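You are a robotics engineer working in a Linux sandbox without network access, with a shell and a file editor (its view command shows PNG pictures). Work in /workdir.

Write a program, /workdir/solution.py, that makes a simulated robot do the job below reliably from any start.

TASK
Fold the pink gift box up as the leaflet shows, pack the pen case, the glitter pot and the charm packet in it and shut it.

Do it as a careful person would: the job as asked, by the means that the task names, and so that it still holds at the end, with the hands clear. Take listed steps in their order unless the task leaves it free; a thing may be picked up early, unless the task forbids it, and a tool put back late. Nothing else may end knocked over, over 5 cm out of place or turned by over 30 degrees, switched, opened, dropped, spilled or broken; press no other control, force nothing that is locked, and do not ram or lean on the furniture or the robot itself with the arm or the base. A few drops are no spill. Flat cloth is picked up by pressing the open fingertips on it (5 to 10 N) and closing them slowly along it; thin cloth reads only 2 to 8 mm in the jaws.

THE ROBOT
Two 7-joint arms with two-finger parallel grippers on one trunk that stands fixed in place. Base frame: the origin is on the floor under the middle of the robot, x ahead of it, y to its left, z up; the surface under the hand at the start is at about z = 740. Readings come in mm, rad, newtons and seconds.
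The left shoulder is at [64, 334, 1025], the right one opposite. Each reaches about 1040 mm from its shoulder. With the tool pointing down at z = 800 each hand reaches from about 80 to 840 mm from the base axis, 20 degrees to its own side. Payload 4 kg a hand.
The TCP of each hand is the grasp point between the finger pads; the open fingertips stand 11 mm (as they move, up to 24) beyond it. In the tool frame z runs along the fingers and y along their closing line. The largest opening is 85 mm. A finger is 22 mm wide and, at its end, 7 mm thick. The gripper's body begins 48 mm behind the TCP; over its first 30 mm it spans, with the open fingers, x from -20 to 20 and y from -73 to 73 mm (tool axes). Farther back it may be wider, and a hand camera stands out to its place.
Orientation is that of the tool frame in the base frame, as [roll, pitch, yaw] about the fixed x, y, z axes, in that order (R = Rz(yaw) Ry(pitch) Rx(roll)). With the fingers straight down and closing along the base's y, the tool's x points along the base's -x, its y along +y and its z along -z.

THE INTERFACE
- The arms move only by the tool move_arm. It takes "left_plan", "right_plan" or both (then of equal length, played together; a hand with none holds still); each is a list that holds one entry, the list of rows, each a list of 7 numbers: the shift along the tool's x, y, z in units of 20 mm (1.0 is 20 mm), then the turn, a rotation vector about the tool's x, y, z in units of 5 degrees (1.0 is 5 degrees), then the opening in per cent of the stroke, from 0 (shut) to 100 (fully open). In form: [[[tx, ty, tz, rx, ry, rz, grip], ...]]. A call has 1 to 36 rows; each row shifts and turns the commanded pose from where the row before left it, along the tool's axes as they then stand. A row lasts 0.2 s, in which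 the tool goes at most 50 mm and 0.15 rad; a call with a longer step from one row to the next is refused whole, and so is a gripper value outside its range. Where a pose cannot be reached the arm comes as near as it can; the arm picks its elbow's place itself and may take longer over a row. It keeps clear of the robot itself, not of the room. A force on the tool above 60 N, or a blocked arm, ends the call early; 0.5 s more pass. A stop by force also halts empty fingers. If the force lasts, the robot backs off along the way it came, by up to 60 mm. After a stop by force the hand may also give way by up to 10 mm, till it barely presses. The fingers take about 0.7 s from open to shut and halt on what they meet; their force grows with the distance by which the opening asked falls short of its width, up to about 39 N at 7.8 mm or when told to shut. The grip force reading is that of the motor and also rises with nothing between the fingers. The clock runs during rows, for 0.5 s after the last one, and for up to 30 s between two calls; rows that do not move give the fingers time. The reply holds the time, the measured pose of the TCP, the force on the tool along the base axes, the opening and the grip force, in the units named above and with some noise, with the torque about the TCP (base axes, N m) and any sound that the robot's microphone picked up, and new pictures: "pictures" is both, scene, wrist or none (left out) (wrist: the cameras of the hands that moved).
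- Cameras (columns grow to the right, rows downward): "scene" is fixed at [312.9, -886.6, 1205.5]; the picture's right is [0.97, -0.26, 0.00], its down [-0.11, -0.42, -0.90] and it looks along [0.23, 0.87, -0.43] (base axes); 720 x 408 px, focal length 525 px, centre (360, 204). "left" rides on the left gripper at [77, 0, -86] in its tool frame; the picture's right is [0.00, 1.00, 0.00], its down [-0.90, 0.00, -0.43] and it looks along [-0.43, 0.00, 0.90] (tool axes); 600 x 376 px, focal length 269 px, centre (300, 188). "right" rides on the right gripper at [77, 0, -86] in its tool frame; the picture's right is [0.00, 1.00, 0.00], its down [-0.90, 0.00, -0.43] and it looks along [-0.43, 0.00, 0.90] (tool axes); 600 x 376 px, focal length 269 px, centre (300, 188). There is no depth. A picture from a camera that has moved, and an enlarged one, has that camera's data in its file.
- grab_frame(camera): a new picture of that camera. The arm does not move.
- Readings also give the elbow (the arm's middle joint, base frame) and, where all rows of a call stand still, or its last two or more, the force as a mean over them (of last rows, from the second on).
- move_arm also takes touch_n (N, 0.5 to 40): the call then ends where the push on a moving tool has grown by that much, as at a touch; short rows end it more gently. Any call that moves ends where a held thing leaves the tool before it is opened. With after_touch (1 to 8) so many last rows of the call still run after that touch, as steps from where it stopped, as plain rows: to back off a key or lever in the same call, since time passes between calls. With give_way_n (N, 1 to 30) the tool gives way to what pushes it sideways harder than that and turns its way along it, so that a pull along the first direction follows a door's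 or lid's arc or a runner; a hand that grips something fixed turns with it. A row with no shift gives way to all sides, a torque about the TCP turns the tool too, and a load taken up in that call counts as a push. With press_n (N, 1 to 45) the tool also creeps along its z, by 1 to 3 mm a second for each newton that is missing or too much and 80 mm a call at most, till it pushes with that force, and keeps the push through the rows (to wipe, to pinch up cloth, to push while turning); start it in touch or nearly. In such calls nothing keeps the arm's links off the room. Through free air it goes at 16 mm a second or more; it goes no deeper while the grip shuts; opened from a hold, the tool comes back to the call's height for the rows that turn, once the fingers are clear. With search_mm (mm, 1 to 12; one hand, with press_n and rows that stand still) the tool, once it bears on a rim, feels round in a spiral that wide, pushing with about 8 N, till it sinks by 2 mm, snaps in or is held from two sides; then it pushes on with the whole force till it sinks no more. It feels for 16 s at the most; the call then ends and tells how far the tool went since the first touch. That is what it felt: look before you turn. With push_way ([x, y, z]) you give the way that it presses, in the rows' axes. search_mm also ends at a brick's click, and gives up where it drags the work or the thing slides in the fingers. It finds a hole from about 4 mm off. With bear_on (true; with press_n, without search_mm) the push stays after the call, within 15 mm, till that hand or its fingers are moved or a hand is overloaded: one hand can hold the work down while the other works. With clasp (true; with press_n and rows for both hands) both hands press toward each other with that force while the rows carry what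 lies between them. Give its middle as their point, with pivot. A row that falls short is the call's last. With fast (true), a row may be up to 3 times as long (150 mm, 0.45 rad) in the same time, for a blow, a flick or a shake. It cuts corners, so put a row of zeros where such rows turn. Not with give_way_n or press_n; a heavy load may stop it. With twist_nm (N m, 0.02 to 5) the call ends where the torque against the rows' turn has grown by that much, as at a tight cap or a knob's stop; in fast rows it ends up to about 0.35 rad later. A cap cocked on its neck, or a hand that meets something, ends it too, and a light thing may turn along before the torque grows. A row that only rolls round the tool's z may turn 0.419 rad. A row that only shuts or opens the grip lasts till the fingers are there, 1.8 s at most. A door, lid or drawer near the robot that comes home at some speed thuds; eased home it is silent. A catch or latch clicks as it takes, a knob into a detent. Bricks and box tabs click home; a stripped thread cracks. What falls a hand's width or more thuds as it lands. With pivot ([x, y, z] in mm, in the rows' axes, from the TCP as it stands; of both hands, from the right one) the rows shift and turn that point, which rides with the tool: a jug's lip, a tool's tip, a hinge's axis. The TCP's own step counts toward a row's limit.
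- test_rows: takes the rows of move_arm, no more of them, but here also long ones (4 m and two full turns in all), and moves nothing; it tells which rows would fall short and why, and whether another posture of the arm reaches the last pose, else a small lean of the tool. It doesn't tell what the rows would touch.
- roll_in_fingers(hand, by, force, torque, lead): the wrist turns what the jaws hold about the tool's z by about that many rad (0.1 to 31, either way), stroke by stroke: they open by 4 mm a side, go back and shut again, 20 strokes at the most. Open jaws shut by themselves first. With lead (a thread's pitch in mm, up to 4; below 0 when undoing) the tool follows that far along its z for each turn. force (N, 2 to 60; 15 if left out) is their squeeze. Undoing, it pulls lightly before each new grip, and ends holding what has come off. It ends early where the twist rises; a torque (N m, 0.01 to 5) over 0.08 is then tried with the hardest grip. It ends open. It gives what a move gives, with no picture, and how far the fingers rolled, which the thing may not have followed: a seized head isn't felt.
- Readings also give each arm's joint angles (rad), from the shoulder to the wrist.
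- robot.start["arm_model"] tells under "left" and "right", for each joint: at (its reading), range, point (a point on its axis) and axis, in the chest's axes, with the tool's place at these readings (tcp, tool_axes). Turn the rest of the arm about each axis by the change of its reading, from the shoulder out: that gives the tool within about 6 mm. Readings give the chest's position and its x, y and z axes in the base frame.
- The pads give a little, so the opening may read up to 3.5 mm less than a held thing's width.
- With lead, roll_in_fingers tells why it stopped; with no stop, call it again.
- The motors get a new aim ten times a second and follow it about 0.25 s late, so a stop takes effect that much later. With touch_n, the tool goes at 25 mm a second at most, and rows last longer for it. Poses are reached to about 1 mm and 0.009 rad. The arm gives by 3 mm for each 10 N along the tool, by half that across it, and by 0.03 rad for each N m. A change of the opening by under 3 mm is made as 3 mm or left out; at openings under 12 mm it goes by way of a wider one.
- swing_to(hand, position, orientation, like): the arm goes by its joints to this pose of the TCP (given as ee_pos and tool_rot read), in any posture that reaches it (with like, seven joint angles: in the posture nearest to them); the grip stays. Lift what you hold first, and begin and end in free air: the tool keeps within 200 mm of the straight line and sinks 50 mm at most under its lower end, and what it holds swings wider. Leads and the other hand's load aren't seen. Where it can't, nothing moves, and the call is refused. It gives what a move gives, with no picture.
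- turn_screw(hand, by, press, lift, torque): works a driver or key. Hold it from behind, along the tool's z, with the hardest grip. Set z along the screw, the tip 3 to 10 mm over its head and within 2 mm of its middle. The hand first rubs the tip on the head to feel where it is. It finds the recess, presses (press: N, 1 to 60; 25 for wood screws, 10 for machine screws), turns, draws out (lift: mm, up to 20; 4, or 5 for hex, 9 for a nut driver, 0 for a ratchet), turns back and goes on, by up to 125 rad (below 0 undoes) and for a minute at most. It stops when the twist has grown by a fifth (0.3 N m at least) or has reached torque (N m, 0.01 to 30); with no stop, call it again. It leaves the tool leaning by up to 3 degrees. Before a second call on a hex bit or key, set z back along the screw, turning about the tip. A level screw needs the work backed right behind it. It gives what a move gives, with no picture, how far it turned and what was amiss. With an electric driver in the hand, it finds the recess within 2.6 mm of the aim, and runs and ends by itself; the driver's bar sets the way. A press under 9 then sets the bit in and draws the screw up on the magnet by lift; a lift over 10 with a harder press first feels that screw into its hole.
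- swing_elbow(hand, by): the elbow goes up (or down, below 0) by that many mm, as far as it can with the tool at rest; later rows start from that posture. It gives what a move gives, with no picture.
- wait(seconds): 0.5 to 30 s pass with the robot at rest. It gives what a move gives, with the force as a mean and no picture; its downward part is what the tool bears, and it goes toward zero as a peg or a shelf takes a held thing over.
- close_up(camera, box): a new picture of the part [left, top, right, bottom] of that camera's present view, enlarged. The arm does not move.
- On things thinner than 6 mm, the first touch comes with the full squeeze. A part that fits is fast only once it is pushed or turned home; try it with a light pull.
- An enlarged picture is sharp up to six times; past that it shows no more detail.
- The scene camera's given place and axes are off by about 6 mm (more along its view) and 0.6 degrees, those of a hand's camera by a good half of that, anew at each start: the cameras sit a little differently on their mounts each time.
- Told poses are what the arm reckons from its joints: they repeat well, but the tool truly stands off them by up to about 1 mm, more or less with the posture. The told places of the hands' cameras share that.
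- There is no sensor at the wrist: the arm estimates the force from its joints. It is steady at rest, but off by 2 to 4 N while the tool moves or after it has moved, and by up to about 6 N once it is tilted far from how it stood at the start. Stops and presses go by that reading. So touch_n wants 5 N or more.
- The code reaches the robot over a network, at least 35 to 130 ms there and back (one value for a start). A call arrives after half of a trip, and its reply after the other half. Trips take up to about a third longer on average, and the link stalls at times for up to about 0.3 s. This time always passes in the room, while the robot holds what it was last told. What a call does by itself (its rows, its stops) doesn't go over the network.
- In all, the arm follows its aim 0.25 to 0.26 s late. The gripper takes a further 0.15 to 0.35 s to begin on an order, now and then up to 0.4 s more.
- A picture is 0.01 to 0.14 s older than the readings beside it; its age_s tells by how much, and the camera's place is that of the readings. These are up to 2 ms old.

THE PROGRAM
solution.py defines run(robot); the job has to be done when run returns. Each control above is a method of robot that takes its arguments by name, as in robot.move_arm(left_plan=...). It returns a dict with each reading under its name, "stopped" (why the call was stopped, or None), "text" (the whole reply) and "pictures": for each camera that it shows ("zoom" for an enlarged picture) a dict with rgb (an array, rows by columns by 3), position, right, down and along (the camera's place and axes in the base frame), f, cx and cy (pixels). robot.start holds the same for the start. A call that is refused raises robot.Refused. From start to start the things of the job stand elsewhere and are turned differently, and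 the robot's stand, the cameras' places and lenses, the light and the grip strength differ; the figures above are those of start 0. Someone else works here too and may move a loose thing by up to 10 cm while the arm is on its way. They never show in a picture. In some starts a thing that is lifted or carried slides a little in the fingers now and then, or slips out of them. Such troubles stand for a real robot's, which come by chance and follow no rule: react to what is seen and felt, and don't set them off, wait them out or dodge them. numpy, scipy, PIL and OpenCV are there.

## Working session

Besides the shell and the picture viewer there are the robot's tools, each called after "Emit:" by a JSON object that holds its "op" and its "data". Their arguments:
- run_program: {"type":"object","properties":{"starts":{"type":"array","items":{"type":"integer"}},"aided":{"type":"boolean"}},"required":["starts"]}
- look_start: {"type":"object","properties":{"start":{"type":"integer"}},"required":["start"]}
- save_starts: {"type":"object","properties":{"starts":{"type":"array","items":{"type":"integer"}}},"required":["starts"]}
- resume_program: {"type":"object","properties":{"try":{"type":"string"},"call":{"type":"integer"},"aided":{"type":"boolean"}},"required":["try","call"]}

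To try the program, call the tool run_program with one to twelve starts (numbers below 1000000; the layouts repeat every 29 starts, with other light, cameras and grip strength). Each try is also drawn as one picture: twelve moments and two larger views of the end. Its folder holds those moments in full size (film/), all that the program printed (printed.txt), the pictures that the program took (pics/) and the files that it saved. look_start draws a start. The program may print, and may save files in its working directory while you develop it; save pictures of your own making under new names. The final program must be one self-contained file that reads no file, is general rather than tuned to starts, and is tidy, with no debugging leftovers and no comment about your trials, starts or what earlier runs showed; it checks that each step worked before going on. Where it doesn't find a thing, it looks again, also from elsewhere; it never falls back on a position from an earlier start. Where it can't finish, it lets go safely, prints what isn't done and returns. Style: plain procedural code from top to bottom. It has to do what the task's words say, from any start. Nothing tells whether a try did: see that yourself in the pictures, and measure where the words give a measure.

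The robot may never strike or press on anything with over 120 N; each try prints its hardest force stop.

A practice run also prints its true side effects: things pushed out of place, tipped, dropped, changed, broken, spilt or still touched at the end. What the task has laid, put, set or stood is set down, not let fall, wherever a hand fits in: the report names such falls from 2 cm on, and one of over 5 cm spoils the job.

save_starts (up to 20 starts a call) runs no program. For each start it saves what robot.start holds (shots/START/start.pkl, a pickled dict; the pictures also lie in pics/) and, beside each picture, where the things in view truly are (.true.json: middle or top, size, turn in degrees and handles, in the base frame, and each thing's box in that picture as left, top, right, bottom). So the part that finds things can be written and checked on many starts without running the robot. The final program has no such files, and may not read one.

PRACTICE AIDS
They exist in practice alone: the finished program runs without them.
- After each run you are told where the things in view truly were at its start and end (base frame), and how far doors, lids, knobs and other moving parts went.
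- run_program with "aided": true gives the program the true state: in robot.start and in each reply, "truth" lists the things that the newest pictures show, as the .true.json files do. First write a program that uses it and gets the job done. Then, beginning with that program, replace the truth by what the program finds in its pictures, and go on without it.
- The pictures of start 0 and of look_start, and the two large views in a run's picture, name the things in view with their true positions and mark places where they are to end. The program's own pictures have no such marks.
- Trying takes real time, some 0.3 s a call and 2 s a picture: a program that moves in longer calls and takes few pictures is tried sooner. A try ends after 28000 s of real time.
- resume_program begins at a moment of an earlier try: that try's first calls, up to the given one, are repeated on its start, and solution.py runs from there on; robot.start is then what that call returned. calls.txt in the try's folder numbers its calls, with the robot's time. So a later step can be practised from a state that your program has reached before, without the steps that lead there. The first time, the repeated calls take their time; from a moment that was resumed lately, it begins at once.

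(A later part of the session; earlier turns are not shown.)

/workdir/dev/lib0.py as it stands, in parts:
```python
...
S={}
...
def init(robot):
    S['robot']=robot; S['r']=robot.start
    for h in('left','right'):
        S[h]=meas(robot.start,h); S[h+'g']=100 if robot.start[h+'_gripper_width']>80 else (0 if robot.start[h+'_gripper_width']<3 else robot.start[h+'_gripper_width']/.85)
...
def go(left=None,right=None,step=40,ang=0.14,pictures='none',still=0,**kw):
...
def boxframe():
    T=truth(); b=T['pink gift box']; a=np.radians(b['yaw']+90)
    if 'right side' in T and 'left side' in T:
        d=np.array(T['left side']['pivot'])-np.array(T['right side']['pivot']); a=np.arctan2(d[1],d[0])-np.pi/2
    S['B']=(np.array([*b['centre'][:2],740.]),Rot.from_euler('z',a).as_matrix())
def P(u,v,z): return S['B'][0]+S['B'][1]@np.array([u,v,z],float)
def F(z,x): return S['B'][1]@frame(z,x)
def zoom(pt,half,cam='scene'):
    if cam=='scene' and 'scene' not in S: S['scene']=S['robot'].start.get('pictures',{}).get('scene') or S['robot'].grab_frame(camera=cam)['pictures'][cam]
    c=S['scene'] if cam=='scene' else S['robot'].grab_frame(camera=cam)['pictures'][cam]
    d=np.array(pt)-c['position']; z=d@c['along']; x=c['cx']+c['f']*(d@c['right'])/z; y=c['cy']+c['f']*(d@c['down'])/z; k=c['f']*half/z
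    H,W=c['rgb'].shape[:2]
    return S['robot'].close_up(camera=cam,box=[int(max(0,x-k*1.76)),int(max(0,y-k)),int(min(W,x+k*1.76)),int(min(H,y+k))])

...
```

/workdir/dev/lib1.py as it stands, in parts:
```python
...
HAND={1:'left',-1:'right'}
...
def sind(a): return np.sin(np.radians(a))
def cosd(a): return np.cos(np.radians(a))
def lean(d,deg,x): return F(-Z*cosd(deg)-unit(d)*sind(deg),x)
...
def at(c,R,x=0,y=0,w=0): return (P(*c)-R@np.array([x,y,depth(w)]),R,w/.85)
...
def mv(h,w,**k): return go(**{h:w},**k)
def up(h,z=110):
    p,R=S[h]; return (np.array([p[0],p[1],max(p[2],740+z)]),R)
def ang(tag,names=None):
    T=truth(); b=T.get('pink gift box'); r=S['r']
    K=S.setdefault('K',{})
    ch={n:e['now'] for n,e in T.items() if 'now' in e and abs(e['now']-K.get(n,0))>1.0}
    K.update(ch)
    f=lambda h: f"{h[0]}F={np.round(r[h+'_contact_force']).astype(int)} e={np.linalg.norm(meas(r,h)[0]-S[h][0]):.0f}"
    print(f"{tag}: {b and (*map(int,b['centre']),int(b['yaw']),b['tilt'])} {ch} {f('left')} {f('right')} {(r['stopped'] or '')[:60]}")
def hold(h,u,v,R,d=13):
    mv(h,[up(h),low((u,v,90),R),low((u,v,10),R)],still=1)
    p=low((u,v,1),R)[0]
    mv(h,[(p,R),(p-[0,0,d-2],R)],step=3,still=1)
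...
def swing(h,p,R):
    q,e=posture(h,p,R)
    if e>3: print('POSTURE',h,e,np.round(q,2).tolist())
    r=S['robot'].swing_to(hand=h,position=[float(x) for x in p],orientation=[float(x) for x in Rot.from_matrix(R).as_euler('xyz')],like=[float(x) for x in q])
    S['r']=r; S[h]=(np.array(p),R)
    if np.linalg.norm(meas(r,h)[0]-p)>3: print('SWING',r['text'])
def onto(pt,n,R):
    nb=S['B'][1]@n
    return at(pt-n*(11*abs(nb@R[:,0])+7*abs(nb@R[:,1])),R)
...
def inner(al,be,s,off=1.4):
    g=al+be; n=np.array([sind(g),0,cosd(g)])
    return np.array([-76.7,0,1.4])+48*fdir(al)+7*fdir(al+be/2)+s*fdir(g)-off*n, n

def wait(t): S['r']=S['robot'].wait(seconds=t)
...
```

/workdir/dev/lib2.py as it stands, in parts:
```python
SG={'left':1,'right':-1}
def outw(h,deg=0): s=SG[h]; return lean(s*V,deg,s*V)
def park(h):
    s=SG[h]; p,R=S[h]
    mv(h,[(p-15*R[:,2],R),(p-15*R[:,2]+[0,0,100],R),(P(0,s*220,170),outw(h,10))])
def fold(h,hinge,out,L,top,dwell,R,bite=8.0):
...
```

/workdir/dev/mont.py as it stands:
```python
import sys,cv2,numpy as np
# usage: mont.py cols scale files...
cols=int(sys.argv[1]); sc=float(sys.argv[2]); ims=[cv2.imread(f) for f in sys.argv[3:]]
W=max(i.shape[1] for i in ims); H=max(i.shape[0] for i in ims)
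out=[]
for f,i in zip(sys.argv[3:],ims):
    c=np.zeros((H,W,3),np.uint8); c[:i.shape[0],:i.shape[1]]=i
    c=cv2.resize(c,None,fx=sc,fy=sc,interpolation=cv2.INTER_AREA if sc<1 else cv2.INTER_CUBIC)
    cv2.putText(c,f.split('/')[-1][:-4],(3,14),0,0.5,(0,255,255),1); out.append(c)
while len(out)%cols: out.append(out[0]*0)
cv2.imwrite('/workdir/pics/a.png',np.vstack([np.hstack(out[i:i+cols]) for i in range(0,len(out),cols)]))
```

Emit:
{"op": "resume_program", "data": {"try": "018_start12", "call": 52, "aided": true}}

```text
start 12: the program ran to its end; ended at 198 s after 12 calls; force stops 0; side effects: order box is still touched; picture: runs/019_start12/film.png
truly, at the start (base frame, mm): pink gift box middle [439.0, -52.0, 741.0], turned -94.0 degrees; pen case middle [464.0, 223.0, 749.0], turned -73.0 degrees; pink gift box inside top [441.0, -52.0, 743.0], turned -94.0 degrees; glitter pot middle [401.0, -352.0, 750.0], turned -89.0 degrees; charm packet middle [472.0, -328.0, 749.0], turned -71.0 degrees; pink gift box left side middle [448.0, 63.0, 741.0], turned to 0.0 degrees (shut 90.0, open 0.0); pink gift box left back ear middle [547.0, 56.0, 741.0], turned to 0.0 degrees (shut 90.0, open 0.0); pink gift box left front ear middle [345.0, 70.0, 741.0], turned to -0.0 degrees (shut 90.0, open 0.0); pink gift box back wall middle [540.0, -60.0, 741.0], turned to -0.0 degrees (shut 90.0, open 0.0); pink gift box front wall middle [339.0, -45.0, 741.0], turned to -0.0 degrees (shut 90.0, open 0.0); pink gift box wall top middle [311.0, -43.0, 741.0], turned to -0.0 degrees (shut 90.0, open 0.0); pink gift box left lid wing middle [646.0, 38.0, 741.0], turned to 0.0 degrees (shut 90.0, open 0.0); pink gift box inner wall middle [284.0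, -41.0, 741.0], turned to 0.0 degrees (shut 90.0, open 0.0); pink gift box lid middle [635.0, -67.0, 741.0], turned to 0.0 degrees (shut 90.0, open 0.0); pink gift box right back ear middle [531.0, -175.0, 741.0], turned to 0.0 degrees (shut 90.0, open 0.0); pink gift box right side middle [431.0, -168.0, 741.0], turned to 0.0 degrees (shut 90.0, open 0.0)
truly, at the end (base frame, mm): pink gift box middle [441.0, -51.0, 741.0], turned -93.0 degrees; pen case middle [464.0, 223.0, 749.0], turned -73.0 degrees; pink gift box inside top [443.0, -51.0, 743.0], turned -93.0 degrees; glitter pot middle [401.0, -352.0, 750.0], turned -89.0 degrees; charm packet middle [472.0, -328.0, 749.0], turned -71.0 degrees; pink gift box right back ear middle [510.0, -119.0, 765.0], turned to 92.0 degrees (shut 90.0, open 0.0); pink gift box right side middle [436.0, -143.0, 766.0], turned to 90.6 degrees (shut 90.0, open 0.0); pink gift box back wall middle [542.0, -56.0, 741.0], turned to 0.2 degrees (shut 90.0, open 0.0); pink gift box inner wall middle [354.0, -47.0, 800.0], turned to 34.4 degrees (shut 90.0, open 0.0); pink gift box right front ear middle [364.0, -110.0, 765.0], turned to 89.0 degrees (shut 90.0, open 0.0); pink gift box left back ear middle [516.0, 9.0, 765.0], turned to 93.0 degrees (shut 90.0, open 0.0); pink gift box wall top middle [335.0, -46.0, 782.0], turned to 56.0 degrees (shut 90.0, open 0.0); pink gift box left front ear middle [370.0, 14.0, 765.0], turned to 89.0 degrees (shut 90.0, open 0.0); pink gift box front wall middle [349.0, -47.0, 760.0], turned to 50.3 degrees (shut 90.0, open 0.0); pink gift box left side middle [446.0, 40.0, 766.0], turned to 90.6 degrees (shut 90.0, open 0.0); pink gift box lid middle [637.0, -61.0, 742.0], turned to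 -0.2 degrees (shut 90.0, open 0.0)
truly, parts that move: pink gift box left side turns from 90 (shut) to 0 (open) degrees: 0 at the start, 0 to 90.6 on the way, 90.6 at the end; pink gift box left back ear turns from 90 (shut) to 0 (open) degrees: 0 at the start, 0 to 93.1 on the way, 93 at the end; pink gift box left front ear turns from 90 (shut) to 0 (open) degrees: -0 at the start, -0 to 95.9 on the way, 89 at the end; pink gift box back wall turns from 90 (shut) to 0 (open) degrees: -0 at the start, -0 to 0.2 on the way, 0.2 at the end; pink gift box front wall turns from 90 (shut) to 0 (open) degrees: -0 at the start, -0 to 90.7 on the way, 50.3 at the end; pink gift box wall top turns from 90 (shut) to 0 (open) degrees: -0 at the start, -0 to 98.3 on the way, 56 at the end; pink gift box left lid wing turns from 90 (shut) to 0 (open) degrees: 0 at the start, 0 to 0 on the way, -0 at the end; pink gift box inner wall turns from 90 (shut) to 0 (open) degrees: 0 at the start, 0 to 63.1 on the way, 34.4 at the end
start: (446, -53, 741, -95, 0) {'inner wall': 13.3, 'right back ear': 92.0, 'wall top': 46.0, 'right side': 88.3, 'front wall': 90.7, 'left front ear': 95.9, 'right front ear': 94.0, 'left back ear': 93.0, 'left side': 88.5} lF=[-2  1  4] e=0 rF=[-3 -4 37] e=0 
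rolled: (446, -52, 741, -95, 0) {'inner wall': 47.2, 'wall top': 98.3, 'right side': 90.6, 'left front ear': 92.5, 'right front ear': 92.5, 'left side': 90.6} lF=[ 1 -1  6] e=4 rF=[-3 -4 37] e=0 
push -56: (446, -52, 741, -95, 0) {'inner wall': 54.7} lF=[ 3 -1  2] e=5 rF=[-3 -4 37] e=0 
push -62: (446, -52, 741, -95, 0) {'inner wall': 61.1, 'front wall': 88.9, 'left front ear': 89.6, 'right front ear': 89.6} lF=[6 1 2] e=6 rF=[-3 -4 37] e=0 
push -68: (446, -52, 741, -95, 0) {'wall top': 97.0} lF=[12 -2  0] e=10 rF=[-3 -4 38] e=0 
push -72: (445, -52, 741, -94, 0) {'inner wall': 62.3} lF=[14 -2  0] e=13 rF=[-4 -4 37] e=1 
push -76: (443, -52, 741, -94, 0) {} lF=[17 -2 -1] e=14 rF=[-6 -3 38] e=2 
push -80: (441, -51, 741, -93, 0) {} lF=[19 -1 -2] e=15 rF=[-7 -2 38] e=4 
rel: (441, -51, 741, -93, 0) {'inner wall': 34.4, 'wall top': 56.0, 'front wall': 50.3} lF=[1 1 0] e=0 rF=[-7 -2 37] e=4
```

```bash
cd /workdir && cat > dev/e11.py <<'EOF'
def run(robot):
    init(robot); boxframe(); ang('start')
    h='left'
    def E(u,z,t): return at((u,10,z),lean(U,t,U),-11)
    arc=lambda d,r,t: E(-69.7+r*sind(d)+1.4*cosd(d),48.5-r*cosd(d)+1.4*sind(d),t)
    mv(h,[E(-45,60,0)]+[arc(d,np.interp(d,[30,90],[38,30]),np.interp(d,[30,90],[15,0])) for d in np.linspace(90,28,9)],step=15); ang('rolled')
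    for u,z in ((-58,15),(-62,19),(-65,23),(-68,26),(-71,29),(-74,31),(-77,31),(-77,25),(-77,18),(-77,12)):
        r=mv(h,[E(u,z,15)],step=3,still=1); ang(f'push {u,z}')
        if r['left_contact_force'][0]>25: break
    zoom(P(-70,0,40),70)
    p,R=S[h]; mv(h,[(p+[25,0,5],R),(p+[25,0,90],R)],step=10); ang('rel'); zoom(P(-70,0,40),70)
EOF
cat dev/lib0.py dev/lib1.py dev/lib2.py dev/e11.py > solution.py
```

```text
(no output)
```

Emit:
{"op": "resume_program", "data": {"try": "018_start12", "call": 52, "aided": true}}

```text
start 12: the program ran to its end; ended at 203 s after 15 calls; force stops 0; side effects: order box is still touched; picture: runs/020_start12/film.png
truly, at the start (base frame, mm): pink gift box middle [439.0, -52.0, 741.0], turned -94.0 degrees; pen case middle [464.0, 223.0, 749.0], turned -73.0 degrees; pink gift box inside top [441.0, -52.0, 743.0], turned -94.0 degrees; glitter pot middle [401.0, -352.0, 750.0], turned -89.0 degrees; charm packet middle [472.0, -328.0, 749.0], turned -71.0 degrees; pink gift box left side middle [448.0, 63.0, 741.0], turned to 0.0 degrees (shut 90.0, open 0.0); pink gift box left back ear middle [547.0, 56.0, 741.0], turned to 0.0 degrees (shut 90.0, open 0.0); pink gift box left front ear middle [345.0, 70.0, 741.0], turned to -0.0 degrees (shut 90.0, open 0.0); pink gift box back wall middle [540.0, -60.0, 741.0], turned to -0.0 degrees (shut 90.0, open 0.0); pink gift box front wall middle [339.0, -45.0, 741.0], turned to -0.0 degrees (shut 90.0, open 0.0); pink gift box wall top middle [311.0, -43.0, 741.0], turned to -0.0 degrees (shut 90.0, open 0.0); pink gift box left lid wing middle [646.0, 38.0, 741.0], turned to 0.0 degrees (shut 90.0, open 0.0); pink gift box inner wall middle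 [284.0, -41.0, 741.0], turned to 0.0 degrees (shut 90.0, open 0.0); pink gift box lid middle [635.0, -67.0, 741.0], turned to 0.0 degrees (shut 90.0, open 0.0); pink gift box right back ear middle [531.0, -175.0, 741.0], turned to 0.0 degrees (shut 90.0, open 0.0); pink gift box right side middle [431.0, -168.0, 741.0], turned to 0.0 degrees (shut 90.0, open 0.0)
truly, at the end (base frame, mm): pink gift box middle [445.0, -52.0, 741.0], turned -94.0 degrees; pen case middle [464.0, 223.0, 749.0], turned -73.0 degrees; pink gift box inside top [447.0, -52.0, 743.0], turned -94.0 degrees; glitter pot middle [401.0, -352.0, 750.0], turned -89.0 degrees; charm packet middle [472.0, -328.0, 749.0], turned -71.0 degrees; pink gift box right back ear middle [512.0, -122.0, 765.0], turned to 92.0 degrees (shut 90.0, open 0.0); pink gift box right side middle [438.0, -143.0, 766.0], turned to 90.6 degrees (shut 90.0, open 0.0); pink gift box inner wall middle [358.0, -46.0, 800.0], turned to 34.9 degrees (shut 90.0, open 0.0); pink gift box back wall middle [545.0, -60.0, 741.0], turned to 0.2 degrees (shut 90.0, open 0.0); pink gift box wall top middle [339.0, -44.0, 782.0], turned to 56.6 degrees (shut 90.0, open 0.0); pink gift box right front ear middle [367.0, -108.0, 765.0], turned to 88.9 degrees (shut 90.0, open 0.0); pink gift box left front ear middle [376.0, 15.0, 765.0], turned to 88.9 degrees (shut 90.0, open 0.0); pink gift box left back ear middle [521.0, 7.0, 765.0], turned to 93.0 degrees (shut 90.0, open 0.0); pink gift box front wall middle [353.0, -45.0, 760.0], turned to 50.3 degrees (shut 90.0, open 0.0); pink gift box left side middle [452.0, 39.0, 766.0], turned to 90.6 degrees (shut 90.0, open 0.0); pink gift box lid middle [641.0, -67.0, 742.0], turned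 to -0.2 degrees (shut 90.0, open 0.0)
truly, parts that move: pink gift box left side turns from 90 (shut) to 0 (open) degrees: 0 at the start, 0 to 90.6 on the way, 90.6 at the end; pink gift box left back ear turns from 90 (shut) to 0 (open) degrees: 0 at the start, 0 to 93 on the way, 93 at the end; pink gift box left front ear turns from 90 (shut) to 0 (open) degrees: -0 at the start, -0 to 95.9 on the way, 88.9 at the end; pink gift box back wall turns from 90 (shut) to 0 (open) degrees: -0 at the start, -0 to 0.2 on the way, 0.2 at the end; pink gift box front wall turns from 90 (shut) to 0 (open) degrees: -0 at the start, -0 to 90.7 on the way, 50.3 at the end; pink gift box wall top turns from 90 (shut) to 0 (open) degrees: -0 at the start, -0 to 98.3 on the way, 56.6 at the end; pink gift box left lid wing turns from 90 (shut) to 0 (open) degrees: 0 at the start, 0 to 0 on the way, 0 at the end; pink gift box inner wall turns from 90 (shut) to 0 (open) degrees: 0 at the start, 0 to 62 on the way, 34.9 at the end
start: (446, -53, 741, -95, 0) {'inner wall': 13.3, 'right back ear': 92.0, 'wall top': 46.0, 'right side': 88.3, 'front wall': 90.7, 'left front ear': 95.9, 'right front ear': 94.0, 'left side': 88.5} lF=[-2  1  4] e=0 rF=[-3 -4 37] e=0 
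rolled: (446, -52, 741, -95, 0) {'inner wall': 47.4, 'wall top': 98.3, 'right side': 90.6, 'left front ear': 92.4, 'right front ear': 92.4, 'left side': 90.6} lF=[ 1 -2  6] e=4 rF=[-3 -4 37] e=0 
push (-58, 15): (446, -52, 741, -95, 0) {'inner wall': 58.4} lF=[ 3 -2  2] e=4 rF=[-3 -4 37] e=0 
push (-62, 19): (446, -52, 741, -95, 0) {'inner wall': 61.5, 'wall top': 97.2, 'front wall': 88.7, 'left front ear': 89.6, 'right front ear': 89.6} lF=[5 0 1] e=5 rF=[-3 -4 37] e=0 
push (-65, 23): (446, -52, 741, -95, 0) {} lF=[6 1 0] e=7 rF=[-3 -4 37] e=0 
push (-68, 26): (446, -52, 741, -95, 0) {} lF=[ 8  0 -1] e=8 rF=[-3 -4 38] e=0 
push (-71, 29): (446, -52, 741, -95, 0) {} lF=[10  0  0] e=9 rF=[-4 -4 38] e=0 
push (-74, 31): (446, -52, 741, -95, 0) {} lF=[12  1  0] e=11 rF=[-4 -4 37] e=0 
push (-77, 31): (445, -52, 741, -95, 0) {} lF=[14  0  0] e=13 rF=[-4 -4 38] e=1 
push (-77, 25): (445, -52, 741, -94, 0) {} lF=[13  3 10] e=14 rF=[-4 -4 38] e=1 
push (-77, 18): (445, -52, 741, -94, 0) {} lF=[13  2 16] e=17 rF=[-4 -4 38] e=1 
push (-77, 12): (445, -52, 741, -94, 0) {} lF=[15  0 18] e=19 rF=[-4 -4 38] e=1 
rel: (445, -52, 741, -94, 0) {'inner wall': 34.9, 'wall top': 56.6, 'left back ear': 93.0, 'front wall': 50.3} lF=[-1  1  1] e=2 rF=[-4 -4 38] e=1
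```

```bash
cd /workdir
cat > dev/e11.py <<'EOF'
def run(robot):
    init(robot); boxframe(); ang('start')
    h='left'
    p,n=inner(91,65,30); p=p+10*V
    mv(h,[onto(p,n,F(-Z,U*cosd(a)+V*sind(a))) for a in np.linspace(0,90,13)]); ang('yaw')
    R=F(-Z,V); sy=np.sign(R[:,1]@S['B'][1]@U)
    def E(u,z,w): return at((u,10,z),R,0,sy*w/2,w)
    p0=p+np.array([0,0,2.5])
    mv(h,[E(p0[0],p0[2],w) for w in (10,25,40,55,70)],still=2); ang('open')
    arc=lambda d,r,w: E(-69.7+r*sind(d)+1.4*cosd(d),48.5-r*cosd(d)+1.4*sind(d),w)
    mv(h,[E(-42,60,70)]+[arc(d,np.interp(d,[35,90],[41,30]),np.interp(d,[35,90],[48,70])) for d in np.linspace(90,35,9)],step=15,still=2); ang('rolled')
    zoom(P(-70,0,40),70)
    for u,z,w in ((-50,12,36),(-54,11,26)):
        r=mv(h,[E(u,z,w)],step=3,still=2); ang(f'push {u,z,w} {r["left_gripper_width"] if 0 else S["r"]["left_gripper_width"]}')
    for c,w in ((-69,18),(-71,10),(-73,0)):
        q=at((c,10,11),R,0,0,15); r=mv(h,[(q[0],R,w/.85)],step=3,still=3); ang(f'pinch {c,w} {r["left_gripper_width"]} {r["left_grip_force"]}')
    zoom(P(-70,0,40),70)
    p,R=S[h]; r=mv(h,[(p-[0,0,6],R)],step=2,still=2); ang('down')
    r=mv(h,[(p-[0,0,6],R,12/.85)],still=4); ang('ease')
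    r=mv(h,[(p-[0,0,6],R,40)],still=4); ang('open')
    p,R=S[h]; mv(h,[(p+[0,0,90],R)],step=10); ang('rel'); zoom(P(-70,0,40),70)
EOF
sed -i 's/{r\["left_gripper_width"\] if 0 else S\["r"\]\["left_gripper_width"\]}/{r["left_gripper_width"]}/' dev/e11.py
cat dev/lib0.py dev/lib1.py dev/lib2.py dev/e11.py > solution.py
```

```text
(no output)
```

Emit:
{"op": "resume_program", "data": {"try": "018_start12", "call": 52, "aided": true}}

```text
start 12: the program ran to its end; ended at 209 s after 16 calls; force stops 0; side effects: order box is still touched; picture: runs/021_start12/film.png
truly, at the start (base frame, mm): pink gift box middle [439.0, -52.0, 741.0], turned -94.0 degrees; pen case middle [464.0, 223.0, 749.0], turned -73.0 degrees; pink gift box inside top [441.0, -52.0, 743.0], turned -94.0 degrees; glitter pot middle [401.0, -352.0, 750.0], turned -89.0 degrees; charm packet middle [472.0, -328.0, 749.0], turned -71.0 degrees; pink gift box left side middle [448.0, 63.0, 741.0], turned to 0.0 degrees (shut 90.0, open 0.0); pink gift box left back ear middle [547.0, 56.0, 741.0], turned to 0.0 degrees (shut 90.0, open 0.0); pink gift box left front ear middle [345.0, 70.0, 741.0], turned to -0.0 degrees (shut 90.0, open 0.0); pink gift box back wall middle [540.0, -60.0, 741.0], turned to -0.0 degrees (shut 90.0, open 0.0); pink gift box front wall middle [339.0, -45.0, 741.0], turned to -0.0 degrees (shut 90.0, open 0.0); pink gift box wall top middle [311.0, -43.0, 741.0], turned to -0.0 degrees (shut 90.0, open 0.0); pink gift box left lid wing middle [646.0, 38.0, 741.0], turned to 0.0 degrees (shut 90.0, open 0.0); pink gift box inner wall middle [284.0, -41.0, 741.0], turned to 0.0 degrees (shut 90.0, open 0.0); pink gift box lid middle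 [635.0, -67.0, 741.0], turned to 0.0 degrees (shut 90.0, open 0.0); pink gift box right back ear middle [531.0, -175.0, 741.0], turned to 0.0 degrees (shut 90.0, open 0.0); pink gift box right side middle [431.0, -168.0, 741.0], turned to 0.0 degrees (shut 90.0, open 0.0)
truly, at the end (base frame, mm): pink gift box middle [447.0, -52.0, 741.0], turned -95.0 degrees; pen case middle [464.0, 223.0, 749.0], turned -73.0 degrees; pink gift box inside top [448.0, -52.0, 743.0], turned -95.0 degrees; glitter pot middle [401.0, -352.0, 750.0], turned -89.0 degrees; charm packet middle [472.0, -328.0, 749.0], turned -71.0 degrees; pink gift box right back ear middle [513.0, -122.0, 765.0], turned to 92.0 degrees (shut 90.0, open 0.0); pink gift box right side middle [439.0, -143.0, 766.0], turned to 90.5 degrees (shut 90.0, open 0.0); pink gift box wall top middle [373.0, -46.0, 790.0], turned to 76.6 degrees (shut 90.0, open 0.0); pink gift box back wall middle [547.0, -61.0, 741.0], turned to 0.3 degrees (shut 90.0, open 0.0); pink gift box inner wall middle [377.0, -46.0, 767.0], turned to 102.3 degrees (shut 90.0, open 0.0); pink gift box front wall middle [370.0, -46.0, 766.0], turned to 89.6 degrees (shut 90.0, open 0.0); pink gift box left front ear middle [379.0, 16.0, 765.0], turned to 89.6 degrees (shut 90.0, open 0.0); pink gift box right front ear middle [368.0, -108.0, 765.0], turned to 89.6 degrees (shut 90.0, open 0.0); pink gift box left back ear middle [523.0, 6.0, 765.0], turned to 93.0 degrees (shut 90.0, open 0.0); pink gift box left side middle [454.0, 39.0, 766.0], turned to 90.5 degrees (shut 90.0, open 0.0); pink gift box lid middle [642.0, -69.0, 742.0], turned to -0.2 degrees (shut 90.0, open 0.0)
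truly, parts that move: pink gift box left side turns from 90 (shut) to 0 (open) degrees: 0 at the start, 0 to 90.6 on the way, 90.5 at the end; pink gift box left back ear turns from 90 (shut) to 0 (open) degrees: 0 at the start, 0 to 93 on the way, 93 at the end; pink gift box left front ear turns from 90 (shut) to 0 (open) degrees: -0 at the start, -0 to 95.9 on the way, 89.6 at the end; pink gift box back wall turns from 90 (shut) to 0 (open) degrees: -0 at the start, -0 to 0.3 on the way, 0.3 at the end; pink gift box front wall turns from 90 (shut) to 0 (open) degrees: -0 at the start, -0 to 90.7 on the way, 89.6 at the end; pink gift box wall top turns from 90 (shut) to 0 (open) degrees: -0 at the start, -0 to 98.2 on the way, 76.6 at the end; pink gift box left lid wing turns from 90 (shut) to 0 (open) degrees: 0 at the start, 0 to 0 on the way, 0 at the end; pink gift box inner wall turns from 90 (shut) to 0 (open) degrees: 0 at the start, 0 to 109.9 on the way, 102.3 at the end
start: (446, -53, 741, -95, 0) {'inner wall': 13.3, 'right back ear': 92.0, 'wall top': 46.0, 'right side': 88.3, 'front wall': 90.7, 'left front ear': 95.9, 'right front ear': 94.0, 'left side': 88.5} lF=[-2  1  4] e=0 rF=[-3 -4 37] e=0 
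yaw: (446, -52, 741, -95, 0) {'wall top': 48.1} lF=[ 0 -1  2] e=1 rF=[-3 -4 36] e=0 
open: (446, -52, 741, -95, 0) {'wall top': 49.6} lF=[0 2 2] e=1 rF=[-3 -4 37] e=0 
rolled: (446, -52, 741, -95, 0) {'wall top': 98.2, 'inner wall': 39.4, 'left front ear': 92.7, 'right side': 90.6, 'right front ear': 92.6, 'left side': 90.6} lF=[2 0 5] e=3 rF=[-3 -4 37] e=0 
push (-50, 12, 36) 36.0: (446, -52, 741, -95, 0) {'inner wall': 48.8, 'left back ear': 93.0} lF=[4 0 3] e=3 rF=[-3 -4 37] e=0 
push (-54, 11, 26) 26.9: (446, -52, 741, -95, 0) {'inner wall': 56.8} lF=[4 1 0] e=2 rF=[-3 -4 37] e=0 
pinch (-69, 18) 21.7 18.4: (446, -52, 741, -95, 0) {'inner wall': 73.7, 'front wall': 88.6, 'wall top': 88.8, 'left front ear': 89.6, 'right front ear': 89.6} lF=[0 2 2] e=1 rF=[-3 -4 37] e=0 
pinch (-71, 10) 9.1 25.1: (446, -52, 741, -95, 0) {'inner wall': 109.9, 'front wall': 90.3, 'wall top': 70.2} lF=[-3  1  6] e=3 rF=[-2 -3 37] e=0 
pinch (-73, 0) 9.1 24.2: (446, -52, 741, -95, 0) {} lF=[0 1 4] e=1 rF=[-2 -3 37] e=0 
down: (446, -52, 741, -95, 0) {} lF=[-2  3 16] e=7 rF=[-2 -3 36] e=0 
ease: (446, -52, 741, -95, 0) {'inner wall': 103.3, 'wall top': 75.6} lF=[ 1  0 -1] e=7 rF=[-2 -3 37] e=0 
open: (447, -52, 741, -95, 0) {} lF=[ 2  0 -1] e=6 rF=[-2 -3 37] e=0 
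rel: (447, -52, 741, -95, 0) {} lF=[ 3 -1 -2] e=1 rF=[-2 -3 37] e=1
```

```bash
cd /workdir && python3 dev/mont.py 3 0.6 $(ls runs/021_start12/pics/*zoom.png | tail -3); tail -18 runs/021_start12/calls.txt | tr '\n' ';'
```

```text
51 182.9 s move_arm;52 184.9 s move_arm;53 188.0 s move_arm;54 190.0 s move_arm;55 192.9 s move_arm;56 193.0 s grab_frame;57 193.1 s close_up;58 194.3 s move_arm;59 195.4 s move_arm;60 197.3 s move_arm;61 199.3 s move_arm;62 200.6 s move_arm;63 200.7 s close_up;64 202.3 s move_arm;65 204.7 s move_arm;66 206.8 s move_arm;67 209.2 s move_arm;68 209.3 s close_up;
```

View /workdir/pics/a.png

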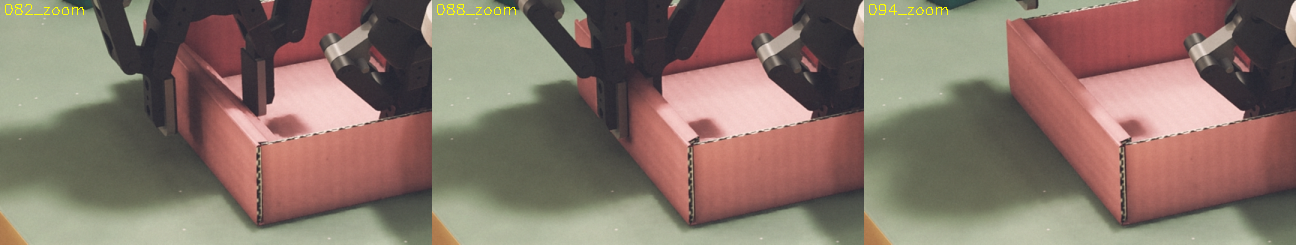

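```bash
cd /workdir
cat > dev/e12.py <<'EOF'
def run(robot):
    init(robot); boxframe(); ang('start')
    h='left'; R=S[h][1]
    mv(h,[(S[h][0],R,0),at((-73,10,60),R)],still=2)
    for z in (48,44,40,36,32):
        r=mv(h,[at((-73,10,z),R)],step=3,still=2); ang(f'press {z}')
        if r['left_contact_force'][2]>30: break
    wait(6); ang('dwell')
    mv(h,[at((-73,10,120),R)],step=15); ang('rel'); zoom(P(-70,0,40),70)
    p,R=S['right']; S['right']=(p-[0,0,17],R)
    park('right'); park('left')
    go(left=[S['left']],right=[S['right']],pictures='both'); boxframe()
    for s in (-1,1):
        o=HAND[-s]; h=HAND[s]
        hold(o,190,-s*25,outw(o,20),19); boxframe(); ang('hold')
        fold(h,(210,s*86.7,0),s*V,40.3,168,10,outw(h))
        park(h); park(o)
    go(left=[S['left']],right=[S['right']],pictures='both'); boxframe(); zoom(P(130,0,20),130)
EOF
cat dev/lib0.py dev/lib1.py dev/lib2.py dev/e12.py > solution.py
```

```text
(no output)
```

Emit:
{"op": "resume_program", "data": {"try": "021_start12", "call": 67, "aided": true}}

```text
start 12: the program ran to its end; ended at 314 s after 37 calls; force stops 0; side effects: none; picture: runs/022_start12/film.png
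truly, at the start (base frame, mm): pink gift box middle [439.0, -52.0, 741.0], turned -94.0 degrees; pen case middle [464.0, 223.0, 749.0], turned -73.0 degrees; pink gift box inside top [441.0, -52.0, 743.0], turned -94.0 degrees; glitter pot middle [401.0, -352.0, 750.0], turned -89.0 degrees; charm packet middle [472.0, -328.0, 749.0], turned -71.0 degrees; pink gift box left side middle [448.0, 63.0, 741.0], turned to 0.0 degrees (shut 90.0, open 0.0); pink gift box left back ear middle [547.0, 56.0, 741.0], turned to 0.0 degrees (shut 90.0, open 0.0); pink gift box left front ear middle [345.0, 70.0, 741.0], turned to -0.0 degrees (shut 90.0, open 0.0); pink gift box back wall middle [540.0, -60.0, 741.0], turned to -0.0 degrees (shut 90.0, open 0.0); pink gift box front wall middle [339.0, -45.0, 741.0], turned to -0.0 degrees (shut 90.0, open 0.0); pink gift box wall top middle [311.0, -43.0, 741.0], turned to -0.0 degrees (shut 90.0, open 0.0); pink gift box left lid wing middle [646.0, 38.0, 741.0], turned to 0.0 degrees (shut 90.0, open 0.0); pink gift box inner wall middle [284.0, -41.0, 741.0], turned to 0.0 degrees (shut 90.0, open 0.0); pink gift box lid middle [635.0, -67.0, 741.0], turned to 0.0 degrees (shut 90.0, open 0.0); pink gift box right back ear middle [531.0, -175.0, 741.0], turned to 0.0 degrees (shut 90.0, open 0.0); pink gift box right side middle [431.0, -168.0, 741.0], turned to 0.0 degrees (shut 90.0, open 0.0)
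truly, at the end (base frame, mm): pink gift box middle [446.0, -55.0, 742.0], turned -95.0 degrees; pen case middle [464.0, 223.0, 749.0], turned -73.0 degrees; pink gift box inside top [448.0, -55.0, 743.0], turned -95.0 degrees; glitter pot middle [401.0, -352.0, 750.0], turned -89.0 degrees; charm packet middle [472.0, -328.0, 749.0], turned -71.0 degrees; pink gift box right side middle [439.0, -146.0, 766.0], turned to 90.5 degrees (shut 90.0, open 0.0); pink gift box left side middle [454.0, 36.0, 766.0], turned to 90.5 degrees (shut 90.0, open 0.0); pink gift box right back ear middle [513.0, -125.0, 765.0], turned to 91.9 degrees (shut 90.0, open 0.0); pink gift box left back ear middle [523.0, 3.0, 765.0], turned to 92.9 degrees (shut 90.0, open 0.0); pink gift box right front ear middle [368.0, -111.0, 765.0], turned to 89.6 degrees (shut 90.0, open 0.0); pink gift box wall top middle [373.0, -49.0, 789.0], turned to 93.8 degrees (shut 90.0, open 0.0); pink gift box inner wall middle [377.0, -49.0, 765.0], turned to 85.4 degrees (shut 90.0, open 0.0); pink gift box front wall middle [370.0, -49.0, 766.0], turned to 89.4 degrees (shut 90.0, open 0.0); pink gift box left lid wing middle [654.0, 34.0, 742.0], turned to 0.1 degrees (shut 90.0, open 0.0); pink gift box right lid wing middle [636.0, -176.0, 742.0], turned to 0.4 degrees (shut 90.0, open 0.0); pink gift box back wall middle [547.0, -63.0, 742.0], turned to -0.1 degrees (shut 90.0, open 0.0)
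truly, parts that move: pink gift box left side turns from 90 (shut) to 0 (open) degrees: 0 at the start, 0 to 90.6 on the way, 90.5 at the end; pink gift box left back ear turns from 90 (shut) to 0 (open) degrees: 0 at the start, 0 to 93 on the way, 92.9 at the end; pink gift box left front ear turns from 90 (shut) to 0 (open) degrees: -0 at the start, -0 to 95.9 on the way, 89.6 at the end; pink gift box back wall turns from 90 (shut) to 0 (open) degrees: -0 at the start, -0.1 to 0.3 on the way, -0.1 at the end; pink gift box front wall turns from 90 (shut) to 0 (open) degrees: -0 at the start, -0 to 90.7 on the way, 89.4 at the end; pink gift box wall top turns from 90 (shut) to 0 (open) degrees: -0 at the start, -0 to 98.2 on the way, 93.8 at the end; pink gift box left lid wing turns from 90 (shut) to 0 (open) degrees: 0 at the start, 0 to 0.3 on the way, 0.1 at the end; pink gift box inner wall turns from 90 (shut) to 0 (open) degrees: 0 at the start, 0 to 109.9 on the way, 85.4 at the end
start: (447, -52, 741, -95, 0) {'right back ear': 92.0, 'right side': 90.5, 'wall top': 76.6, 'inner wall': 102.3, 'front wall': 89.6, 'left front ear': 89.6, 'right front ear': 89.6, 'left side': 90.5} lF=[ 3 -1 -2] e=0 rF=[-2 -3 37] e=0 
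  TEXT ['heard: click, click']
press 48: (447, -52, 741, -95, 0) {'wall top': 81.5, 'inner wall': 97.6} lF=[0 1 8] e=3 rF=[-2 -3 36] e=0 
press 44: (447, -52, 741, -95, 0) {} lF=[-2  3 16] e=7 rF=[-2 -3 36] e=0 
press 40: (447, -52, 741, -95, 0) {'wall top': 87.3, 'inner wall': 91.9} lF=[-2  4 21] e=11 rF=[-2 -3 36] e=0 
press 36: (447, -52, 741, -95, 0) {'wall top': 93.5, 'inner wall': 85.6, 'left front ear': 90.9, 'right front ear': 90.8} lF=[-4  6 28] e=14 rF=[-2 -3 36] e=0 
press 32: (447, -52, 741, -95, 0) {} lF=[-5  7 35] e=18 rF=[-1 -3 36] e=0 
dwell: (447, -52, 741, -95, 0) {} lF=[-5  7 35] e=18 rF=[-1 -3 36] e=0 
rel: (447, -52, 741, -95, 0) {'right front ear': 89.6, 'left front ear': 89.6} lF=[ 0 -1 -2] e=0 rF=[-2 -3 37] e=0 
hold: (446, -55, 742, -95, 0) {'left back ear': 93.0} lF=[-7  7 28] e=19 rF=[0 0 1] e=3 
bite: (446, -55, 742, -95, 0) {} lF=[-7  7 28] e=19 rF=[-2 -9  9] e=9 
pry: (446, -55, 742, -95, 0) {} lF=[-7  7 28] e=19 rF=[-1 -2  0] e=6 
90: (446, -55, 742, -95, 0) {} lF=[-7  7 28] e=19 rF=[ 0 -2  0] e=6 
swept: (446, -55, 742, -95, 0) {} lF=[-6  7 28] e=19 rF=[ 0 -2  1] e=6 
rel: (446, -55, 742, -95, 0) {} lF=[-6  6 28] e=19 rF=[0 0 0] e=5 
hold: (446, -54, 742, -95, 0) {} lF=[0 0 1] e=1 rF=[-11  -6  34] e=18 
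bite: (446, -54, 742, -95, 0) {} lF=[1 8 5] e=7 rF=[-10  -6  34] e=18 
pry: (446, -54, 742, -95, 0) {} lF=[0 0 0] e=1 rF=[-11  -6  34] e=18 
90: (446, -54, 742, -95, 0) {} lF=[1 1 2] e=1 rF=[-11  -6  34] e=18 
swept: (447, -54, 742, -95, 0) {} lF=[1 1 1] e=1 rF=[-10  -6  34] e=18 
rel: (447, -54, 742, -95, 0) {} lF=[0 0 0] e=1 rF=[-10  -6  34] e=18
```

```bash
cd /workdir && grep -n "" runs/022_start12/calls.txt | sed -n 76,82p
cat >> dev/lib2.py <<'EOF'
def fold2(h,hinge,out,L,top,dwell,R,N=16):
    hinge=np.array(hinge,float); sx=11*np.sign(R[:,0]@S['B'][1]@-out); lift=7*abs(R[2,1])
    def E(c): return at(c+lift*Z,R,sx)
    def pt(a,r): return E(hinge+r*(out*cosd(a)+Z*sind(a)))
    bite=7
    mv(h,[up(h),E(hinge+out*(L+6)+Z*80),E(hinge+out*(L+6)+Z*8)],still=1)
    f0=np.array(S['r'][h+'_contact_force'])
    mv(h,[E(hinge+out*(L+6)-Z*1.5),E(hinge+out*(L-bite)-Z*1.5)],step=4,still=2)
    for k in range(5):
        f=(np.array(S['r'][h+'_contact_force'])-f0); fh=f@S['B'][1]@out-0.4*max(0,f[2])
        print('   bite',bite,round(fh,1),f.round(1))
        if fh>N-2: break
        bite+=min(5,max(2,(N-fh)*.6))
        mv(h,[E(hinge+out*(L-bite)-Z*1.5)],step=3,still=2)
    ang('bite')
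    mv(h,[E(hinge+out*(L*cosd(a)-np.interp(a,[0,20,60],[bite,bite,3]))+Z*(L-2)*sind(a)) for a in np.linspace(0,60,17)],step=10); ang('pry')
    if top<90: return
    mv(h,[pt(a,np.interp(a,[60,90],[L-4,L-10])) for a in np.linspace(66,90,5)],step=10)
    w=[E(hinge+1.4*Z+(L-10)*(out*cosd(a)+Z*sind(a))+1.4*(out*sind(a)-Z*cosd(a))) for a in np.linspace(98,top,10)]
    mv(h,w,step=12); wait(dwell); ang('swept')
    mv(h,w[::-1]+[E(hinge+out*22+Z*(L-5)),E(hinge+out*22+Z*80)],step=15); ang('rel')
def sync(h): swing(h,P(0,SG[h]*220,190),outw(h,10))
EOF
cat > dev/e13.py <<'EOF'
def run(robot):
    init(robot); boxframe(); ang('start'); sync('left'); sync('right')
    h='left'; R=outw(h)
    mv(h,[at((0,0,90),R,0,0,70),at((0,0,8),R,0,0,70)],still=2)
    mv(h,[at((0,0,-4),R,0,0,70)],step=3,still=2); ang('press')
    p=S[h][0]; R2=Rot.from_euler('z',5,degrees=True).as_matrix()@R
    mv(h,[(p+[-96,0,0],R2)],step=8,still=2); ang('drag')
    mv(h,[(p+[-96,0,100],R2,0)]); boxframe(); park(h)
    for s in (-1,1):
        o=HAND[-s]; h=HAND[s]
        hold(o,190,-s*25,outw(o,20),21); boxframe(); ang('hold')
        fold2(h,(210,s*86.7,0),s*V,40.3,152,10,outw(h))
        park(h); park(o)
    hold('left',190,25,outw('left',20),21); boxframe()
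    R=lean(-V,10,U); swing('right',P(300,-20,150),R)
    fold2('right',(267.5,-20,0),U,39.5,172,10,R)
    park('right'); park('left')
    go(left=[S['left']],right=[S['right']],pictures='both'); boxframe(); zoom(P(130,0,20),130)
EOF
cat dev/lib0.py dev/lib1.py dev/lib2.py dev/e13.py > solution.py
```

```text
76:76 226.6 s grab_frame
77:77 226.7 s close_up
78:78 229.2 s move_arm
79:79 232.5 s move_arm
80:80 233.3 s move_arm
81:81 236.1 s move_arm
82:82 238.6 s move_arm
```

Emit:
{"op": "resume_program", "data": {"try": "022_start12", "call": 80, "aided": true}}

```text
start 12: the program ran to its end; ended at 381 s after 49 calls; force stops 0; side effects: none; picture: runs/023_start12/film.png
truly, at the start (base frame, mm): pink gift box middle [439.0, -52.0, 741.0], turned -94.0 degrees; pen case middle [464.0, 223.0, 749.0], turned -73.0 degrees; pink gift box inside top [441.0, -52.0, 743.0], turned -94.0 degrees; glitter pot middle [401.0, -352.0, 750.0], turned -89.0 degrees; charm packet middle [472.0, -328.0, 749.0], turned -71.0 degrees; pink gift box left side middle [448.0, 63.0, 741.0], turned to 0.0 degrees (shut 90.0, open 0.0); pink gift box left back ear middle [547.0, 56.0, 741.0], turned to 0.0 degrees (shut 90.0, open 0.0); pink gift box left front ear middle [345.0, 70.0, 741.0], turned to -0.0 degrees (shut 90.0, open 0.0); pink gift box back wall middle [540.0, -60.0, 741.0], turned to -0.0 degrees (shut 90.0, open 0.0); pink gift box front wall middle [339.0, -45.0, 741.0], turned to -0.0 degrees (shut 90.0, open 0.0); pink gift box wall top middle [311.0, -43.0, 741.0], turned to -0.0 degrees (shut 90.0, open 0.0); pink gift box left lid wing middle [646.0, 38.0, 741.0], turned to 0.0 degrees (shut 90.0, open 0.0); pink gift box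 inner wall middle [284.0, -41.0, 741.0], turned to 0.0 degrees (shut 90.0, open 0.0); pink gift box lid middle [635.0, -67.0, 741.0], turned to 0.0 degrees (shut 90.0, open 0.0); pink gift box right back ear middle [531.0, -175.0, 741.0], turned to 0.0 degrees (shut 90.0, open 0.0); pink gift box right side middle [431.0, -168.0, 741.0], turned to 0.0 degrees (shut 90.0, open 0.0)
truly, at the end (base frame, mm): pink gift box middle [404.0, -53.0, 742.0], turned -95.0 degrees; pen case middle [464.0, 223.0, 749.0], turned -73.0 degrees; pink gift box inside top [406.0, -53.0, 743.0], turned -95.0 degrees; glitter pot middle [401.0, -352.0, 750.0], turned -89.0 degrees; charm packet middle [472.0, -328.0, 749.0], turned -71.0 degrees; pink gift box left side middle [412.0, 38.0, 766.0], turned to 90.5 degrees (shut 90.0, open 0.0); pink gift box right side middle [396.0, -144.0, 766.0], turned to 90.5 degrees (shut 90.0, open 0.0); pink gift box left back ear middle [481.0, 5.0, 765.0], turned to 92.5 degrees (shut 90.0, open 0.0); pink gift box right back ear middle [470.0, -123.0, 765.0], turned to 91.5 degrees (shut 90.0, open 0.0); pink gift box right front ear middle [325.0, -108.0, 765.0], turned to 89.6 degrees (shut 90.0, open 0.0); pink gift box wall top middle [331.0, -47.0, 789.0], turned to 93.6 degrees (shut 90.0, open 0.0); pink gift box inner wall middle [334.0, -47.0, 765.0], turned to 85.6 degrees (shut 90.0, open 0.0); pink gift box front wall middle [327.0, -46.0, 766.0], turned to 89.4 degrees (shut 90.0, open 0.0); pink gift box right lid wing middle [593.0, -175.0, 746.0], turned to 12.7 degrees (shut 90.0, open 0.0); pink gift box left lid wing middle [610.0, 17.0, 760.0], turned to 87.8 degrees (shut 90.0, open 0.0); pink gift box back wall middle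 [504.0, -62.0, 742.0], turned to -0.1 degrees (shut 90.0, open 0.0)
truly, parts that move: pink gift box left side turns from 90 (shut) to 0 (open) degrees: 0 at the start, 0 to 90.5 on the way, 90.5 at the end; pink gift box left back ear turns from 90 (shut) to 0 (open) degrees: 0 at the start, 0 to 93 on the way, 92.5 at the end; pink gift box left front ear turns from 90 (shut) to 0 (open) degrees: -0 at the start, -0 to 90.9 on the way, 89.6 at the end; pink gift box back wall turns from 90 (shut) to 0 (open) degrees: -0 at the start, -0.2 to 0.3 on the way, -0.1 at the end; pink gift box front wall turns from 90 (shut) to 0 (open) degrees: -0 at the start, -0 to 90.6 on the way, 89.4 at the end; pink gift box wall top turns from 90 (shut) to 0 (open) degrees: -0 at the start, -0 to 93.9 on the way, 93.6 at the end; pink gift box left lid wing turns from 90 (shut) to 0 (open) degrees: 0 at the start, 0 to 147.6 on the way, 87.8 at the end; pink gift box inner wall turns from 90 (shut) to 0 (open) degrees: 0 at the start, 0 to 102.3 on the way, 85.6 at the end
start: (445, -55, 741, -95, 0) {'right side': 90.5, 'left side': 90.5, 'right back ear': 92.0, 'left back ear': 93.0, 'wall top': 93.9, 'inner wall': 85.3, 'front wall': 89.4} lF=[ 2 -2  0] e=0 rF=[-1 -1  0] e=0 
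press: (445, -55, 741, -95, 0) {} lF=[-1  3 16] e=6 rF=[ 0  0 -1] e=1 
drag: (406, -56, 741, -94, 0) {} lF=[0 0 1] e=0 rF=[ 0  0 -1] e=1 stopped in row 7 (left hand): the held thing left the tool; 
hold: (403, -56, 742, -94, 0) {} lF=[-10   7  31] e=20 rF=[ 0 -1  0] e=0 
   bite 7 11.4 [ -1.9 -12.5   2.9]
   bite 9.737247433398043 14.0 [ -1.8 -15.8   4.6]
bite: (403, -56, 742, -94, 0) {} lF=[-9  7 31] e=20 rF=[ -2 -14   6] e=10 
pry: (403, -56, 742, -94, 0) {'right lid wing': 12.8} lF=[-9  7 31] e=20 rF=[ 0 -2  0] e=1 
swept: (403, -56, 742, -94, 0) {} lF=[-8  7 31] e=21 rF=[-1 -2  1] e=1 
rel: (403, -56, 742, -94, 0) {} lF=[-8  6 31] e=21 rF=[1 0 0] e=1 
hold: (403, -55, 742, -94, 0) {} lF=[-1  0  1] e=1 rF=[-11  -6  33] e=20 
   bite 7 5.5 [-0.9  6.9  3.2]
   bite 12 9.5 [-1.6 11.4  4.5]
   bite 15.917474381354122 13.6 [-1.9 16.2  6.2]
   bite 17.917474381354122 14.4 [-2.  17.   6.2]
bite: (404, -55, 742, -94, 0) {} lF=[-3 18  8] e=16 rF=[-10  -7  34] e=20 
pry: (404, -55, 742, -94, 0) {'left lid wing': 56.3} lF=[3 6 0] e=5 rF=[-10  -7  34] e=20 
swept: (405, -55, 742, -94, 0) {'left lid wing': 147.6} lF=[3 3 4] e=2 rF=[-9 -7 34] e=20 
rel: (405, -55, 742, -94, 0) {'left lid wing': 87.8} lF=[0 1 1] e=2 rF=[-9 -7 34] e=20 
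   bite 7 10.7 [10.8  1.3 -0.3]
   bite 10.191559370956364 13.1 [13.3  0.   0.3]
   bite 12.191559370956364 14.2 [14.6 -1.1  1.2]
bite: (404, -54, 742, -95, 0) {'lid flap': 5.9} lF=[-10   7  29] e=20 rF=[15 -2  2] e=11 
pry: (404, -54, 742, -95, 0) {'lid flap': 11.8} lF=[-10   6  29] e=21 rF=[ 0 -1  0] e=0 
swept: (404, -54, 742, -95, 0) {} lF=[-9  6 28] e=21 rF=[1 0 0] e=0 
rel: (404, -54, 742, -95, 0) {} lF=[-8  6 28] e=21 rF=[ 0 -2  0] e=1
```

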